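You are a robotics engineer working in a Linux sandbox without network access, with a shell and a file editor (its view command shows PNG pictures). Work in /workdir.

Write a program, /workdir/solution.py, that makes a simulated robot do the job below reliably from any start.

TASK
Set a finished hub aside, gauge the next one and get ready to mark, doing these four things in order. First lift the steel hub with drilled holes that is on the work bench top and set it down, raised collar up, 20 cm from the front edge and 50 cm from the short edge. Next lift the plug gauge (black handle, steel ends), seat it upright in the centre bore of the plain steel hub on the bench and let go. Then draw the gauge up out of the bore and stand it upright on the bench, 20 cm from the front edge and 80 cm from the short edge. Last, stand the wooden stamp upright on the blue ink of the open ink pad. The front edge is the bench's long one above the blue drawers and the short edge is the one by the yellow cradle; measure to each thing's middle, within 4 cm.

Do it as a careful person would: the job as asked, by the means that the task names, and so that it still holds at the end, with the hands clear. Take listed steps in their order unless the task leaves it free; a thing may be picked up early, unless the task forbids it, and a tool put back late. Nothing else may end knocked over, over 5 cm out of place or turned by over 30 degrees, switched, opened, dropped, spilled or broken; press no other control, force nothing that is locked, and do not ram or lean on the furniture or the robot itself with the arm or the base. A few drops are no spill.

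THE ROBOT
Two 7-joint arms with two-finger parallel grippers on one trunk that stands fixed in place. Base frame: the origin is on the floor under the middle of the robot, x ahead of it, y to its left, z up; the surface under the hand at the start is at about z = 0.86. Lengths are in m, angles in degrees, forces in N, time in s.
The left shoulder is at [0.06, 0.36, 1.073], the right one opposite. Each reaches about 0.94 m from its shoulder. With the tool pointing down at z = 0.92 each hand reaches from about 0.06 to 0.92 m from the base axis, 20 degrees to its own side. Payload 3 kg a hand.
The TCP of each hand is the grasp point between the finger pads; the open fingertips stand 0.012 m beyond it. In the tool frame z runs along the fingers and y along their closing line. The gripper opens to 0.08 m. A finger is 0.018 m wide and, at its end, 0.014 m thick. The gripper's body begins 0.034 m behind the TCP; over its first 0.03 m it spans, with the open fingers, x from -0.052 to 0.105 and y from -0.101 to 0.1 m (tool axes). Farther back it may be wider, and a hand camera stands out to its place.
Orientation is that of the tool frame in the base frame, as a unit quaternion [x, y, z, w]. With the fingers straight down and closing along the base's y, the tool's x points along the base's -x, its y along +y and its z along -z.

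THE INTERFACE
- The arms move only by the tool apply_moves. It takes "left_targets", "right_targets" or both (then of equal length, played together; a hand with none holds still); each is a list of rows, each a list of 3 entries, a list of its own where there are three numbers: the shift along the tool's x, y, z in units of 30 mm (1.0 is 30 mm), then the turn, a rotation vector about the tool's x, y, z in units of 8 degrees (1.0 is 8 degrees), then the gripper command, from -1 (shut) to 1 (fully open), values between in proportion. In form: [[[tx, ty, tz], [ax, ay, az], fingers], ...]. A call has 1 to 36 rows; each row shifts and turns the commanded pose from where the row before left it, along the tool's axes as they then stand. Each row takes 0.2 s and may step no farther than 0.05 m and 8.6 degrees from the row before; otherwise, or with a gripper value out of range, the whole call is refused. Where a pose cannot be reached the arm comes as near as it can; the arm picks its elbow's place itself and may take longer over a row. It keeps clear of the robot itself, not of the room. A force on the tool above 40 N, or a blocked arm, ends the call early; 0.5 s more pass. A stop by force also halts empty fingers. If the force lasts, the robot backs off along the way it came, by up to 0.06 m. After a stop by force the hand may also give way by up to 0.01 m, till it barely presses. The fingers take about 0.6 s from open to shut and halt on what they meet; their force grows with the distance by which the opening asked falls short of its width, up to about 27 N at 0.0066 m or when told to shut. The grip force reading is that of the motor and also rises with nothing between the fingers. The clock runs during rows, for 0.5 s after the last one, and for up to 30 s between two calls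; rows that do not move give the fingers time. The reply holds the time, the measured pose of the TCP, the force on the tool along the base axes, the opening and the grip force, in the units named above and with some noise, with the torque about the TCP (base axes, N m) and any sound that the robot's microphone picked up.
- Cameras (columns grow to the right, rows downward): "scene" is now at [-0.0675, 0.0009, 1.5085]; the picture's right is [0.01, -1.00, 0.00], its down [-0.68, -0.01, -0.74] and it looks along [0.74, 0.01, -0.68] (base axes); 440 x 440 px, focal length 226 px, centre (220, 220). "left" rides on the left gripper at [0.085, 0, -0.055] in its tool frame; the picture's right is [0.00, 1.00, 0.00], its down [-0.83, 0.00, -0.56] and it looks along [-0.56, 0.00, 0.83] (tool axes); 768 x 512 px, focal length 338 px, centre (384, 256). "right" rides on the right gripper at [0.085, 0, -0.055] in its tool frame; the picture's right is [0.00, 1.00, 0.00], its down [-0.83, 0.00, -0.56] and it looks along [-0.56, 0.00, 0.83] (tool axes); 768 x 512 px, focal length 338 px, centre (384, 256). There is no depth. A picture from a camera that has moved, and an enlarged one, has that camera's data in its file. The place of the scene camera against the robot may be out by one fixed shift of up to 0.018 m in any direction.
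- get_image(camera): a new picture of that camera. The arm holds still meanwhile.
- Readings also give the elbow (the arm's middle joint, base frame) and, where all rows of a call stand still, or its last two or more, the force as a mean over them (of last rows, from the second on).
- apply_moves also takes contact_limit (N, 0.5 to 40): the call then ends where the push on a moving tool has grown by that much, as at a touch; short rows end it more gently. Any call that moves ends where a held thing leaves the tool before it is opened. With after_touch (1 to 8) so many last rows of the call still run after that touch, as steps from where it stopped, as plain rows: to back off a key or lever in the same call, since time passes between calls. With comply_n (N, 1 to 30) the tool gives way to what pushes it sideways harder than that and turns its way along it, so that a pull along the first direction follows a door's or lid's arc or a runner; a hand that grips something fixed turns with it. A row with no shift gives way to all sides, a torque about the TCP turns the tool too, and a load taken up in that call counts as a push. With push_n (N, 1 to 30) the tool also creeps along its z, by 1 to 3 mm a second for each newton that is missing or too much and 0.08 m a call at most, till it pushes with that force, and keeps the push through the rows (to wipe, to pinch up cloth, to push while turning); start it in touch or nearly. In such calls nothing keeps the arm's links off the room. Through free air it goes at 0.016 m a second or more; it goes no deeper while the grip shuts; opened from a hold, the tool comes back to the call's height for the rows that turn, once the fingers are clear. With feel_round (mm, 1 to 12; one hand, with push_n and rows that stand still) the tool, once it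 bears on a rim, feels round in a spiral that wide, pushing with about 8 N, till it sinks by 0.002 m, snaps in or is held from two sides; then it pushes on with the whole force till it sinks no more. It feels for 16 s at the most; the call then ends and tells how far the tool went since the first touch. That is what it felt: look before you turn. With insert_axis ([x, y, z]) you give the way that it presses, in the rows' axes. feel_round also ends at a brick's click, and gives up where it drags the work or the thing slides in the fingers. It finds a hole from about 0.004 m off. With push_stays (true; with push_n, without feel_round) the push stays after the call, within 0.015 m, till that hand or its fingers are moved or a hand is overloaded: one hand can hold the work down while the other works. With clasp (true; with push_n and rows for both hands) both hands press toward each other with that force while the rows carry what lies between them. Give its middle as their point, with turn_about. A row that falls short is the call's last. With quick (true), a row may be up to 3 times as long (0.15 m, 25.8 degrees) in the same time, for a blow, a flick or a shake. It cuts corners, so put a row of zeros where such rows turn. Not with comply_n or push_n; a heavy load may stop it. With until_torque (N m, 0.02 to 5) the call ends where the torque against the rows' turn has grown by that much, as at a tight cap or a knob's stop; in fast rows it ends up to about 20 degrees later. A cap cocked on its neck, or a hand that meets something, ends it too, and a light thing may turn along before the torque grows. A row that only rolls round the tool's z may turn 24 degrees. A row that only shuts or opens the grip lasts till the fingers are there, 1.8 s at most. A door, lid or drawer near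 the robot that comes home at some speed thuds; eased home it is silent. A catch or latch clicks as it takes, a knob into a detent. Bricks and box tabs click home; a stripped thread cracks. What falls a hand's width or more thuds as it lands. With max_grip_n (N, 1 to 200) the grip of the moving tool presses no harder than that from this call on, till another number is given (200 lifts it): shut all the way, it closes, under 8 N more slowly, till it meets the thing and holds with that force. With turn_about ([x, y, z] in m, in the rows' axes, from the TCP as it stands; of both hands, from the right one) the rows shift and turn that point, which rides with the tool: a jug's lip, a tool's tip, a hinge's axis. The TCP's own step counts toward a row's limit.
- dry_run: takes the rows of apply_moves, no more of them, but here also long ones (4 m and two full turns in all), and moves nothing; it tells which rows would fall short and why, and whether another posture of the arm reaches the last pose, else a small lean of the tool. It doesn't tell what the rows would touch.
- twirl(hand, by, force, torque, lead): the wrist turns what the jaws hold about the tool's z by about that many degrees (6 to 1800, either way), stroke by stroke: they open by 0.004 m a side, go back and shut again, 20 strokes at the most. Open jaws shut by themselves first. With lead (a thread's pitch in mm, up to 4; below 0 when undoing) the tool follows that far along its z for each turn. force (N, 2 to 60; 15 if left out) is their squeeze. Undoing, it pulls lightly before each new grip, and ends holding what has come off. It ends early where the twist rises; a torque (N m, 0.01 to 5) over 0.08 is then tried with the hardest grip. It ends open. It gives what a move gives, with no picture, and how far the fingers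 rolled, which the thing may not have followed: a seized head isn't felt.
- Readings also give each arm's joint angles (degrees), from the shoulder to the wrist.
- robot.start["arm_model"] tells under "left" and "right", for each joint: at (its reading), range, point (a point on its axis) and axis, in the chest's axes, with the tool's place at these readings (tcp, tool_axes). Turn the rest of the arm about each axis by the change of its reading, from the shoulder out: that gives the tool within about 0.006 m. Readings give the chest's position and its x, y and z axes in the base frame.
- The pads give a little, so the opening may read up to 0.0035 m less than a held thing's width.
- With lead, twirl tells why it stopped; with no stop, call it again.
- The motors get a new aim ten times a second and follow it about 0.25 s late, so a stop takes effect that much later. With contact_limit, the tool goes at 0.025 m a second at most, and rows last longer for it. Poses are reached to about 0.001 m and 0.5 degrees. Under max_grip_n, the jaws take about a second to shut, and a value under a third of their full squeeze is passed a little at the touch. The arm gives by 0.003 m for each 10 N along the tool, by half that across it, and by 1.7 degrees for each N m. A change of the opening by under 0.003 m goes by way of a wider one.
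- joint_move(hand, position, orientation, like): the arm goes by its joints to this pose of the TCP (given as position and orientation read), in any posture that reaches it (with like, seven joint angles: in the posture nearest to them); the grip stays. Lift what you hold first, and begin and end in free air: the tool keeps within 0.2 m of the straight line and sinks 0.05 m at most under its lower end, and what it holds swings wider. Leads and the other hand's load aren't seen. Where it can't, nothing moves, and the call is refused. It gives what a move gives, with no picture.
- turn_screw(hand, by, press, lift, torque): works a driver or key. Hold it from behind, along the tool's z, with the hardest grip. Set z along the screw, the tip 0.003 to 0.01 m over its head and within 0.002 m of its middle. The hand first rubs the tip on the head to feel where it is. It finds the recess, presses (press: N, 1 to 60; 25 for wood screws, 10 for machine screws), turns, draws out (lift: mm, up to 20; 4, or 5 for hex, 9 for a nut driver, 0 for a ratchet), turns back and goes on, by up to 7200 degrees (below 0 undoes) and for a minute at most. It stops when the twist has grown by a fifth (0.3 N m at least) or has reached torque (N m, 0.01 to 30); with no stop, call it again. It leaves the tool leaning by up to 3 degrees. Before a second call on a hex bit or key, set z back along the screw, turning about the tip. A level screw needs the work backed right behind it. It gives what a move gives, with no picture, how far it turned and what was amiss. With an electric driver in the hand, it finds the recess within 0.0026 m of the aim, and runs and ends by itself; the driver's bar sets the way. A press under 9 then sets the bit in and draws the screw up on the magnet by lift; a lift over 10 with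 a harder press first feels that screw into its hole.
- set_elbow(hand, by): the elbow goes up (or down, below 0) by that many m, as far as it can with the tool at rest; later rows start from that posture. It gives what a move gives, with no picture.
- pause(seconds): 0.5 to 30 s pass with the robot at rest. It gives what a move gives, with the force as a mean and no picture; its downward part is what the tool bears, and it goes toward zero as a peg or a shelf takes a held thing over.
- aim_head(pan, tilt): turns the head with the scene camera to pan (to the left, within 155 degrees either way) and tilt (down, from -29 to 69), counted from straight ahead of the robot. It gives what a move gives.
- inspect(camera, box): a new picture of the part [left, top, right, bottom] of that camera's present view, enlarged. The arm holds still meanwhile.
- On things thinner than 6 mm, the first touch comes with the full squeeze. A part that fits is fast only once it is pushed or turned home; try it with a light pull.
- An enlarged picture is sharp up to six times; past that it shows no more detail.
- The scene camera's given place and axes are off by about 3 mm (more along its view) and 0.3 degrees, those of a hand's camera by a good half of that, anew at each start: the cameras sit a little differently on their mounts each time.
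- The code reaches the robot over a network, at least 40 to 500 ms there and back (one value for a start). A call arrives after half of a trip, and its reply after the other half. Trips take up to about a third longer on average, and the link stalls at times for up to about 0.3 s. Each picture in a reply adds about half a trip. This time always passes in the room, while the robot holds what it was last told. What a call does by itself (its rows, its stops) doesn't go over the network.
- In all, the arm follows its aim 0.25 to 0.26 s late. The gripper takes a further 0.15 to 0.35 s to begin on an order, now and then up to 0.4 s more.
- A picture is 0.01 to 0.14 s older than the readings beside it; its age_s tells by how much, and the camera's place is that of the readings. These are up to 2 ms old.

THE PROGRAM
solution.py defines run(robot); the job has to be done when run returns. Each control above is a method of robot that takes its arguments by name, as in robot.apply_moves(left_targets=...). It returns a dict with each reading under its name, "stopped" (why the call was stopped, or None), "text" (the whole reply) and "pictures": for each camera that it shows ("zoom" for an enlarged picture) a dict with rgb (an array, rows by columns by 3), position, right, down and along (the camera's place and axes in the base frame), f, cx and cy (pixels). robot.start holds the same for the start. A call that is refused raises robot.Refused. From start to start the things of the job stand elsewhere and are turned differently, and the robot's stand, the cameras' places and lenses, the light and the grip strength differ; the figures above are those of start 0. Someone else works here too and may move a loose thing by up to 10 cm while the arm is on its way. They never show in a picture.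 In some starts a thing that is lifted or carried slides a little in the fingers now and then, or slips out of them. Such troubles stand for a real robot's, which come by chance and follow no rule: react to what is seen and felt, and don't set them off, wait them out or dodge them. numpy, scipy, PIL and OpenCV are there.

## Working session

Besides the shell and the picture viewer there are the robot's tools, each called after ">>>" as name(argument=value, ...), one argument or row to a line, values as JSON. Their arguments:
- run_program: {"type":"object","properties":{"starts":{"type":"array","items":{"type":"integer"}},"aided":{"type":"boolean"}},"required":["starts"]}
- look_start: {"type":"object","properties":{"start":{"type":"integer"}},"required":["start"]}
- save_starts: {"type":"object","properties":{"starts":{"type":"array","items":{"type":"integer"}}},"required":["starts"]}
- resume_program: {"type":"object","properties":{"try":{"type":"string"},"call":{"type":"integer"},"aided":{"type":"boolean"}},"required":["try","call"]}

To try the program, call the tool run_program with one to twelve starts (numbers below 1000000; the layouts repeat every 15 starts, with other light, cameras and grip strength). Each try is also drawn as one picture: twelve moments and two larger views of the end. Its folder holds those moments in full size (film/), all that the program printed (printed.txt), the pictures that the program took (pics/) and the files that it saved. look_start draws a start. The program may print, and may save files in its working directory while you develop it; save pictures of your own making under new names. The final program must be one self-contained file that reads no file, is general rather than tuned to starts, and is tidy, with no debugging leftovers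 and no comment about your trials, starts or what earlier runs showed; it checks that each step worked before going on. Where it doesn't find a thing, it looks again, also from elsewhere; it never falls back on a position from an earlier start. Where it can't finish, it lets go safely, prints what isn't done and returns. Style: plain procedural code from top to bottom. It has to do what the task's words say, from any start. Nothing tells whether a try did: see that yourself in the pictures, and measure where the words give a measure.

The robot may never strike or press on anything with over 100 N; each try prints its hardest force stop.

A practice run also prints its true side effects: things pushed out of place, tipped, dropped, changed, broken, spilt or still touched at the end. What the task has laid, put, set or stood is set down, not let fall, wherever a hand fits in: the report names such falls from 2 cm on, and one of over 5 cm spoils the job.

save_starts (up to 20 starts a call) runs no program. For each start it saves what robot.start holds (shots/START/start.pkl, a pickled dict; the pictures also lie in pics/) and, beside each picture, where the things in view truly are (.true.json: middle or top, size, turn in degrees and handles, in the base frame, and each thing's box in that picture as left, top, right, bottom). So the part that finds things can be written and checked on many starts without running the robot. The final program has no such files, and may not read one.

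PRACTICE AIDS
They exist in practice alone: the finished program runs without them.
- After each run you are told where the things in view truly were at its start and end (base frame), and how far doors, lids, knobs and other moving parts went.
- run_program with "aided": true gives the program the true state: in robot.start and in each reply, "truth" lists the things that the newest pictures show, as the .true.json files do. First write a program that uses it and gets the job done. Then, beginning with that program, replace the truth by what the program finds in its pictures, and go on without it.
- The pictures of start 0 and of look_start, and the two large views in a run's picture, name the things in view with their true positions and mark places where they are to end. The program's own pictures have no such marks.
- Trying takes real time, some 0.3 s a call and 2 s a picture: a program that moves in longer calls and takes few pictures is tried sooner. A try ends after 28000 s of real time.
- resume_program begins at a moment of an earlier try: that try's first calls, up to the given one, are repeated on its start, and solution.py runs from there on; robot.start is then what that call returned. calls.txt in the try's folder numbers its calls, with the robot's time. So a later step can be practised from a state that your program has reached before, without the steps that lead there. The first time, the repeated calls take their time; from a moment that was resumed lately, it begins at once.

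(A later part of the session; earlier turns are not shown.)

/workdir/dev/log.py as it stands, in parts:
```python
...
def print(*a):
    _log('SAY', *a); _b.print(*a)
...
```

```bash
cd /workdir && python - <<'E'
import cv2,numpy as np
d='runs/063_start117/pics/'
ims=[cv2.imread(d+n)[::-1,::-1] for n in ['135_right.png','177_right.png','191_right.png','200_left.png']]
cv2.imwrite('dev/s117.png',np.vstack([np.hstack(ims[:2]),np.hstack(ims[2:])]))
E
cat runs/063_start117/pics/191_right.json
```

```text
{"position": [0.675, -0.0629, 1.0771], "right": [-0.338, -0.9411, 0.0011], "down": [-0.0964, 0.0358, 0.9947], "along": [-0.9362, 0.3361, -0.1028], "f": 338.4, "cx": 384.0, "cy": 256.0, "age_s": 0.042}
```

View /workdir/dev/s117.png

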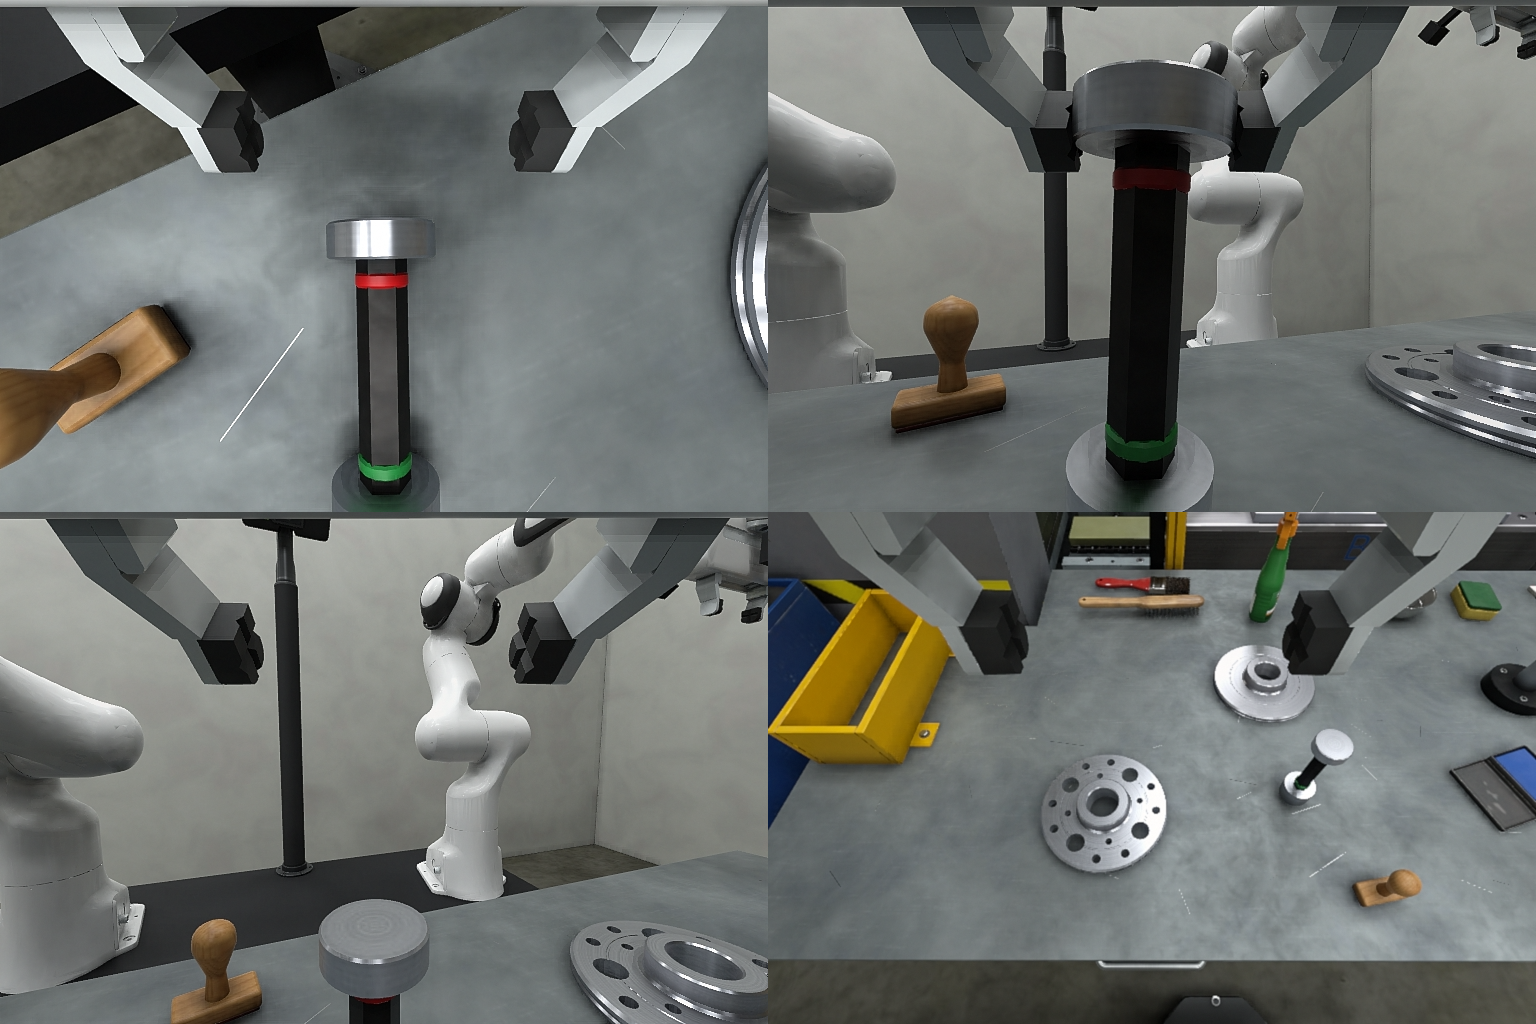

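>>> run_program(
  starts=[120,121,122,123,124,125,126,127],
)

```text
start 120: the program ran to its end; ended at 309 s after 135 calls; force stops 0; side effects: none; picture: runs/064_start120/film.png
truly, at the start (base frame, m): drilled steel hub middle [0.75, 0.333, 0.877], turned 69.0 degrees; work bench top [0.69, -0.25, 0.86], turned -90.0 degrees; bore plug gauge middle [0.824, 0.102, 0.93], turned 59.0 degrees; hub bore top [0.653, -0.084, 0.86], turned 131.0 degrees; rubber stamp middle [0.468, -0.107, 0.899], turned 14.0 degrees; ink pad top [0.493, -0.527, 0.874], turned -48.0 degrees; plain steel hub middle [0.653, -0.084, 0.877], turned 171.0 degrees; left bench drawer middle [0.441, 0.25, 0.731], slid to 0.0 (shut 0.0, open 0.34); ink pad middle [0.52, -0.503, 0.868], turned -48.0 degrees
truly, at the end (base frame, m): drilled steel hub middle [0.471, 0.321, 0.877], turned 68.0 degrees; work bench top [0.69, -0.25, 0.86], turned -90.0 degrees; bore plug gauge middle [0.471, 0.022, 0.93], turned 56.0 degrees; hub bore top [0.653, -0.084, 0.86], turned 131.0 degrees; rubber stamp middle [0.492, -0.529, 0.913], turned -48.0 degrees; ink pad top [0.493, -0.527, 0.874], turned -48.0 degrees; ink pad middle [0.52, -0.503, 0.868], turned -48.0 degrees; feeder index button middle [0.675, -0.645, 0.93], slid to -0.0 (shut 0.0, open 0.004)
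truly, parts that move: left bench drawer slides from 0 (shut) to 340 (open) mm: 0 at the start, 0 to 0 on the way, 0 at the end; feeder index button slides from 0 (shut) to 4 (open) mm: -0 at the start, -0 to -0 on the way, -0 at the end; small spray bottle trigger turns from 0 (shut) to 20 (open) degrees: -0 at the start, -0 to -0 on the way, -0 at the end; right bench drawer slides from 0 (shut) to 340 (open) mm: 0 at the start, 0 to 0 on the way, 0 at the end; mark button slides from 0 (shut) to 4 (open) mm: -0 at the start, -0 to -0 on the way, -0 at the end; reset button slides from 0 (shut) to 4 (open) mm: -0 at the start, -0 to -0 on the way, -0 at the end; fixture clamp switch turns from 0 (shut) to 90 (open) degrees: 0 at the start, 0 to 0 on the way, 0 at the end; main switch turns from 0 (shut) to 90 (open) degrees: 90 at the start, 90 to 90 on the way, 90 at the end
All four steps are done.

start 121: the program ran to its end; ended at 338 s after 133 calls; force stops 0; side effects: none; picture: runs/064_start121/film.png
truly, at the start (base frame, m): drilled steel hub middle [0.736, 0.253, 0.877], turned -172.0 degrees; work bench top [0.79, -0.3, 0.86], turned -90.0 degrees; bore plug gauge middle [0.786, 0.044, 0.93], turned -93.0 degrees; hub bore top [0.753, -0.224, 0.86], turned 64.0 degrees; rubber stamp middle [0.555, -0.226, 0.899], turned 116.0 degrees; ink pad top [0.496, -0.422, 0.874], turned -21.0 degrees; ink pad middle [0.509, -0.388, 0.868], turned -21.0 degrees; plain steel hub middle [0.753, -0.224, 0.877], turned 104.0 degrees; left bench drawer middle [0.541, 0.2, 0.731], slid to 0.0 (shut 0.0, open 0.34)
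truly, at the end (base frame, m): drilled steel hub middle [0.573, 0.271, 0.877], turned -172.0 degrees; work bench top [0.79, -0.3, 0.86], turned -90.0 degrees; bore plug gauge middle [0.57, -0.03, 0.93], turned -93.0 degrees; hub bore top [0.753, -0.224, 0.86], turned 64.0 degrees; rubber stamp middle [0.494, -0.425, 0.913], turned 160.0 degrees; ink pad top [0.496, -0.422, 0.874], turned -21.0 degrees; ink pad middle [0.509, -0.388, 0.868], turned -21.0 degrees
truly, parts that move: left bench drawer slides from 0 (shut) to 340 (open) mm: 0 at the start, 0 to 0 on the way, 0 at the end; small spray bottle trigger turns from 0 (shut) to 20 (open) degrees: -0 at the start, -0 to -0 on the way, -0 at the end; right bench drawer slides from 0 (shut) to 340 (open) mm: 0 at the start, 0 to 0 on the way, 0 at the end
All four steps are done.

start 122: the program ran to its end; ended at 293 s after 137 calls; force stops 0; side effects: none; picture: runs/064_start122/film.png
truly, at the start (base frame, m): drilled steel hub middle [0.657, 0.223, 0.877], turned 36.0 degrees; work bench top [0.64, -0.25, 0.86], turned -90.0 degrees; bore plug gauge middle [0.888, -0.098, 0.93], turned -170.0 degrees; hub bore top [0.653, -0.14, 0.86], turned 16.0 degrees; rubber stamp middle [0.338, -0.24, 0.899], turned -26.0 degrees; ink pad top [0.356, -0.373, 0.874], turned -121.0 degrees; plain steel hub middle [0.653, -0.14, 0.877], turned 56.0 degrees; ink pad middle [0.387, -0.392, 0.868], turned -121.0 degrees; left bench drawer middle [0.391, 0.25, 0.731], slid to 0.0 (shut 0.0, open 0.34); feeder index button middle [0.625, -0.645, 0.93], slid to -0.0 (shut 0.0, open 0.004)
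truly, at the end (base frame, m): drilled steel hub middle [0.42, 0.318, 0.877], turned 37.0 degrees; work bench top [0.64, -0.25, 0.86], turned -90.0 degrees; bore plug gauge middle [0.421, 0.018, 0.93], turned -171.0 degrees; hub bore top [0.653, -0.14, 0.86], turned 16.0 degrees; rubber stamp middle [0.353, -0.374, 0.913], turned 60.0 degrees; ink pad top [0.356, -0.373, 0.874], turned -121.0 degrees; feeder index button middle [0.625, -0.645, 0.93], slid to -0.0 (shut 0.0, open 0.004); ink pad middle [0.387, -0.392, 0.868], turned -121.0 degrees; mark button middle [0.625, -0.718, 0.93], slid to -0.0 (shut 0.0, open 0.004)
truly, parts that move: left bench drawer slides from 0 (shut) to 340 (open) mm: 0 at the start, 0 to 0 on the way, 0 at the end; feeder index button slides from 0 (shut) to 4 (open) mm: -0 at the start, -0 to -0 on the way, -0 at the end; mark button slides from 0 (shut) to 4 (open) mm: -0 at the start, -0 to -0 on the way, -0 at the end; small spray bottle trigger turns from 0 (shut) to 20 (open) degrees: -0 at the start, -0 to -0 on the way, -0 at the end; right bench drawer slides from 0 (shut) to 340 (open) mm: 0 at the start, 0 to 0 on the way, 0 at the end
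All four steps are done.

start 123: the program ran to its end; ended at 285 s after 134 calls; force stops 0; side effects: none; picture: runs/064_start123/film.png
truly, at the start (base frame, m): drilled steel hub middle [0.848, 0.31, 0.877], turned 163.0 degrees; work bench top [0.79, -0.25, 0.86], turned -90.0 degrees; bore plug gauge middle [0.63, 0.1, 0.93], turned 108.0 degrees; hub bore top [0.798, -0.013, 0.86], turned -37.0 degrees; rubber stamp middle [0.418, -0.103, 0.899], turned 98.0 degrees; ink pad top [0.658, -0.375, 0.874], turned 112.0 degrees; ink pad middle [0.625, -0.389, 0.868], turned 112.0 degrees; plain steel hub middle [0.798, -0.013, 0.877], turned 3.0 degrees; small spray bottle trigger middle [1.011, 0.02, 1.04], turned to -0.0 degrees (shut 0.0, open 20.0)
truly, at the end (base frame, m): drilled steel hub middle [0.571, 0.321, 0.877], turned 163.0 degrees; work bench top [0.79, -0.25, 0.86], turned -90.0 degrees; bore plug gauge middle [0.569, 0.021, 0.93], turned 109.0 degrees; hub bore top [0.798, -0.013, 0.86], turned -37.0 degrees; rubber stamp middle [0.659, -0.38, 0.913], turned 112.0 degrees; ink pad top [0.658, -0.375, 0.874], turned 112.0 degrees
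truly, parts that move: small spray bottle trigger turns from 0 (shut) to 20 (open) degrees: -0 at the start, -0 to -0 on the way, -0 at the end; left bench drawer slides from 0 (shut) to 340 (open) mm: 0 at the start, 0 to 0 on the way, 0 at the end; right bench drawer slides from 0 (shut) to 340 (open) mm: 0 at the start, 0 to 0 on the way, 0 at the end; feeder index button slides from 0 (shut) to 4 (open) mm: -0 at the start, -0 to -0 on the way, -0 at the end; mark button slides from 0 (shut) to 4 (open) mm: -0 at the start, -0 to -0 on the way, -0 at the end; reset button slides from 0 (shut) to 4 (open) mm: -0 at the start, -0 to -0 on the way, -0 at the end
All four steps are done.

start 124: the program ran to its end; ended at 368 s after 169 calls; force stops 0; side effects: none; picture: runs/064_start124/film.png
truly, at the start (base frame, m): drilled steel hub middle [0.715, 0.107, 0.877], turned -144.0 degrees; work bench top [0.69, -0.3, 0.86], turned -90.0 degrees; bore plug gauge middle [0.529, 0.099, 0.93], turned 7.0 degrees; hub bore top [0.7, -0.247, 0.86], turned -126.0 degrees; rubber stamp middle [0.421, -0.172, 0.899], turned 111.0 degrees; ink pad top [0.599, -0.42, 0.874], turned 156.0 degrees; plain steel hub middle [0.7, -0.247, 0.877], turned -86.0 degrees; ink pad middle [0.584, -0.453, 0.868], turned 156.0 degrees; left bench drawer middle [0.441, 0.2, 0.731], slid to 0.0 (shut 0.0, open 0.34); small spray bottle middle [0.94, -0.04, 0.972], turned -20.0 degrees; bolt middle [0.98, -0.31, 0.883], turned -2.0 degrees; bolt middle [0.98, -0.34, 0.883], turned 0.0 degrees; bolt middle [0.98, -0.37, 0.883], turned 2.0 degrees; steel parts dish middle [0.98, -0.34, 0.881], turned -90.0 degrees
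truly, at the end (base frame, m): drilled steel hub middle [0.47, 0.267, 0.877], turned -143.0 degrees; work bench top [0.69, -0.3, 0.86], turned -90.0 degrees; bore plug gauge middle [0.468, -0.033, 0.93], turned 5.0 degrees; hub bore top [0.7, -0.247, 0.86], turned -126.0 degrees; rubber stamp middle [0.598, -0.419, 0.913], turned -24.0 degrees; ink pad top [0.599, -0.42, 0.874], turned 156.0 degrees
truly, parts that move: left bench drawer slides from 0 (shut) to 340 (open) mm: 0 at the start, 0 to 0 on the way, 0 at the end; small spray bottle trigger turns from 0 (shut) to 20 (open) degrees: -0 at the start, -0 to -0 on the way, -0 at the end; right bench drawer slides from 0 (shut) to 340 (open) mm: 0 at the start, 0 to 0 on the way, 0 at the end; feeder index button slides from 0 (shut) to 4 (open) mm: -0 at the start, -0 to -0 on the way, -0 at the end; mark button slides from 0 (shut) to 4 (open) mm: -0 at the start, -0 to -0 on the way, -0 at the end
Trying to stand the gauge on the bench: the gauge is not in the fingers
All four steps are done.

start 125: the program ran to its end; ended at 297 s after 138 calls; force stops 0; side effects: none; picture: runs/064_start125/film.png
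truly, at the start (base frame, m): drilled steel hub middle [0.626, 0.317, 0.877], turned 86.0 degrees; work bench top [0.74, -0.25, 0.86], turned -90.0 degrees; bore plug gauge middle [0.65, 0.035, 0.93], turned 14.0 degrees; hub bore top [0.716, -0.12, 0.86], turned 59.0 degrees; rubber stamp middle [0.526, -0.118, 0.899], turned -122.0 degrees; ink pad top [0.396, -0.155, 0.874], turned 17.0 degrees; plain steel hub middle [0.716, -0.12, 0.877], turned 99.0 degrees; ink pad middle [0.385, -0.12, 0.868], turned 17.0 degrees; left bench drawer middle [0.491, 0.25, 0.731], slid to 0.0 (shut 0.0, open 0.34)
truly, at the end (base frame, m): drilled steel hub middle [0.522, 0.317, 0.877], turned 86.0 degrees; work bench top [0.74, -0.25, 0.86], turned -90.0 degrees; bore plug gauge middle [0.519, 0.018, 0.93], turned 10.0 degrees; hub bore top [0.716, -0.12, 0.86], turned 59.0 degrees; rubber stamp middle [0.4, -0.155, 0.913], turned 16.0 degrees; ink pad top [0.396, -0.155, 0.874], turned 17.0 degrees
truly, parts that move: left bench drawer slides from 0 (shut) to 340 (open) mm: 0 at the start, 0 to 0 on the way, 0 at the end; small spray bottle trigger turns from 0 (shut) to 20 (open) degrees: -0 at the start, -0 to -0 on the way, -0 at the end; right bench drawer slides from 0 (shut) to 340 (open) mm: 0 at the start, 0 to 0 on the way, 0 at the end
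All four steps are done.

start 126: the program ran to its end; ended at 448 s after 189 calls; force stops 0; side effects: none; picture: runs/064_start126/film.png
truly, at the start (base frame, m): drilled steel hub middle [0.727, 0.317, 0.877], turned 166.0 degrees; work bench top [0.79, -0.2, 0.86], turned -90.0 degrees; bore plug gauge middle [0.657, 0.076, 0.93], turned 14.0 degrees; hub bore top [0.814, -0.182, 0.86], turned 46.0 degrees; rubber stamp middle [0.441, -0.065, 0.899], turned -88.0 degrees; ink pad top [0.518, -0.4, 0.874], turned 89.0 degrees; ink pad middle [0.482, -0.399, 0.868], turned 89.0 degrees; plain steel hub middle [0.814, -0.182, 0.877], turned 86.0 degrees; right bench drawer middle [0.541, -0.42, 0.731], slid to 0.0 (shut 0.0, open 0.34); left bench drawer middle [0.541, 0.3, 0.731], slid to 0.0 (shut 0.0, open 0.34)
truly, at the end (base frame, m): drilled steel hub middle [0.57, 0.368, 0.877], turned 166.0 degrees; work bench top [0.79, -0.2, 0.86], turned -90.0 degrees; bore plug gauge middle [0.569, 0.068, 0.93], turned 14.0 degrees; hub bore top [0.814, -0.182, 0.86], turned 46.0 degrees; rubber stamp middle [0.517, -0.399, 0.913], turned -93.0 degrees; ink pad top [0.518, -0.4, 0.874], turned 89.0 degrees; ink pad middle [0.482, -0.399, 0.868], turned 89.0 degrees
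truly, parts that move: right bench drawer slides from 0 (shut) to 340 (open) mm: 0 at the start, 0 to 0 on the way, 0 at the end; left bench drawer slides from 0 (shut) to 340 (open) mm: 0 at the start, 0 to 0 on the way, 0 at the end; small spray bottle trigger turns from 0 (shut) to 20 (open) degrees: -0 at the start, -0 to -0 on the way, -0 at the end; feeder index button slides from 0 (shut) to 4 (open) mm: -0 at the start, -0 to -0 on the way, -0 at the end; mark button slides from 0 (shut) to 4 (open) mm: -0 at the start, -0 to -0 on the way, -0 at the end; reset button slides from 0 (shut) to 4 (open) mm: -0 at the start, -0 to -0 on the way, -0 at the end
Trying to stand the stamp on the ink: the stamp is not in the fingers
All four steps are done.

start 127: the program ran to its end; ended at 272 s after 133 calls; force stops 0; side effects: none; picture: runs/064_start127/film.png
truly, at the start (base frame, m): drilled steel hub middle [0.764, 0.398, 0.877], turned 94.0 degrees; work bench top [0.69, -0.3, 0.86], turned -90.0 degrees; bore plug gauge middle [0.535, 0.12, 0.93], turned 132.0 degrees; hub bore top [0.706, -0.068, 0.86], turned -8.0 degrees; rubber stamp middle [0.617, -0.243, 0.899], turned 88.0 degrees; ink pad top [0.475, -0.362, 0.874], turned 35.0 degrees; plain steel hub middle [0.706, -0.068, 0.877], turned 32.0 degrees; small spray bottle trigger middle [0.911, -0.03, 1.04], turned to -0.0 degrees (shut 0.0, open 20.0); ink pad middle [0.454, -0.332, 0.868], turned 35.0 degrees; left bench drawer middle [0.441, 0.2, 0.731], slid to 0.0 (shut 0.0, open 0.34); small spray bottle middle [0.94, -0.04, 0.972], turned -20.0 degrees; wire brush middle [0.94, 0.22, 0.88], turned -87.0 degrees
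truly, at the end (base frame, m): drilled steel hub middle [0.472, 0.269, 0.877], turned 94.0 degrees; work bench top [0.69, -0.3, 0.86], turned -90.0 degrees; bore plug gauge middle [0.47, -0.031, 0.93], turned 132.0 degrees; hub bore top [0.706, -0.068, 0.86], turned -8.0 degrees; rubber stamp middle [0.477, -0.361, 0.913], turned 36.0 degrees; ink pad top [0.475, -0.362, 0.874], turned 35.0 degrees; ink pad middle [0.454, -0.332, 0.868], turned 35.0 degrees
truly, parts that move: small spray bottle trigger turns from 0 (shut) to 20 (open) degrees: -0 at the start, -0 to -0 on the way, -0 at the end; left bench drawer slides from 0 (shut) to 340 (open) mm: 0 at the start, 0 to 0 on the way, 0 at the end; right bench drawer slides from 0 (shut) to 340 (open) mm: 0 at the start, 0 to 0 on the way, 0 at the end; feeder index button slides from 0 (shut) to 4 (open) mm: -0 at the start, -0 to -0 on the way, -0 at the end
All four steps are done.
```

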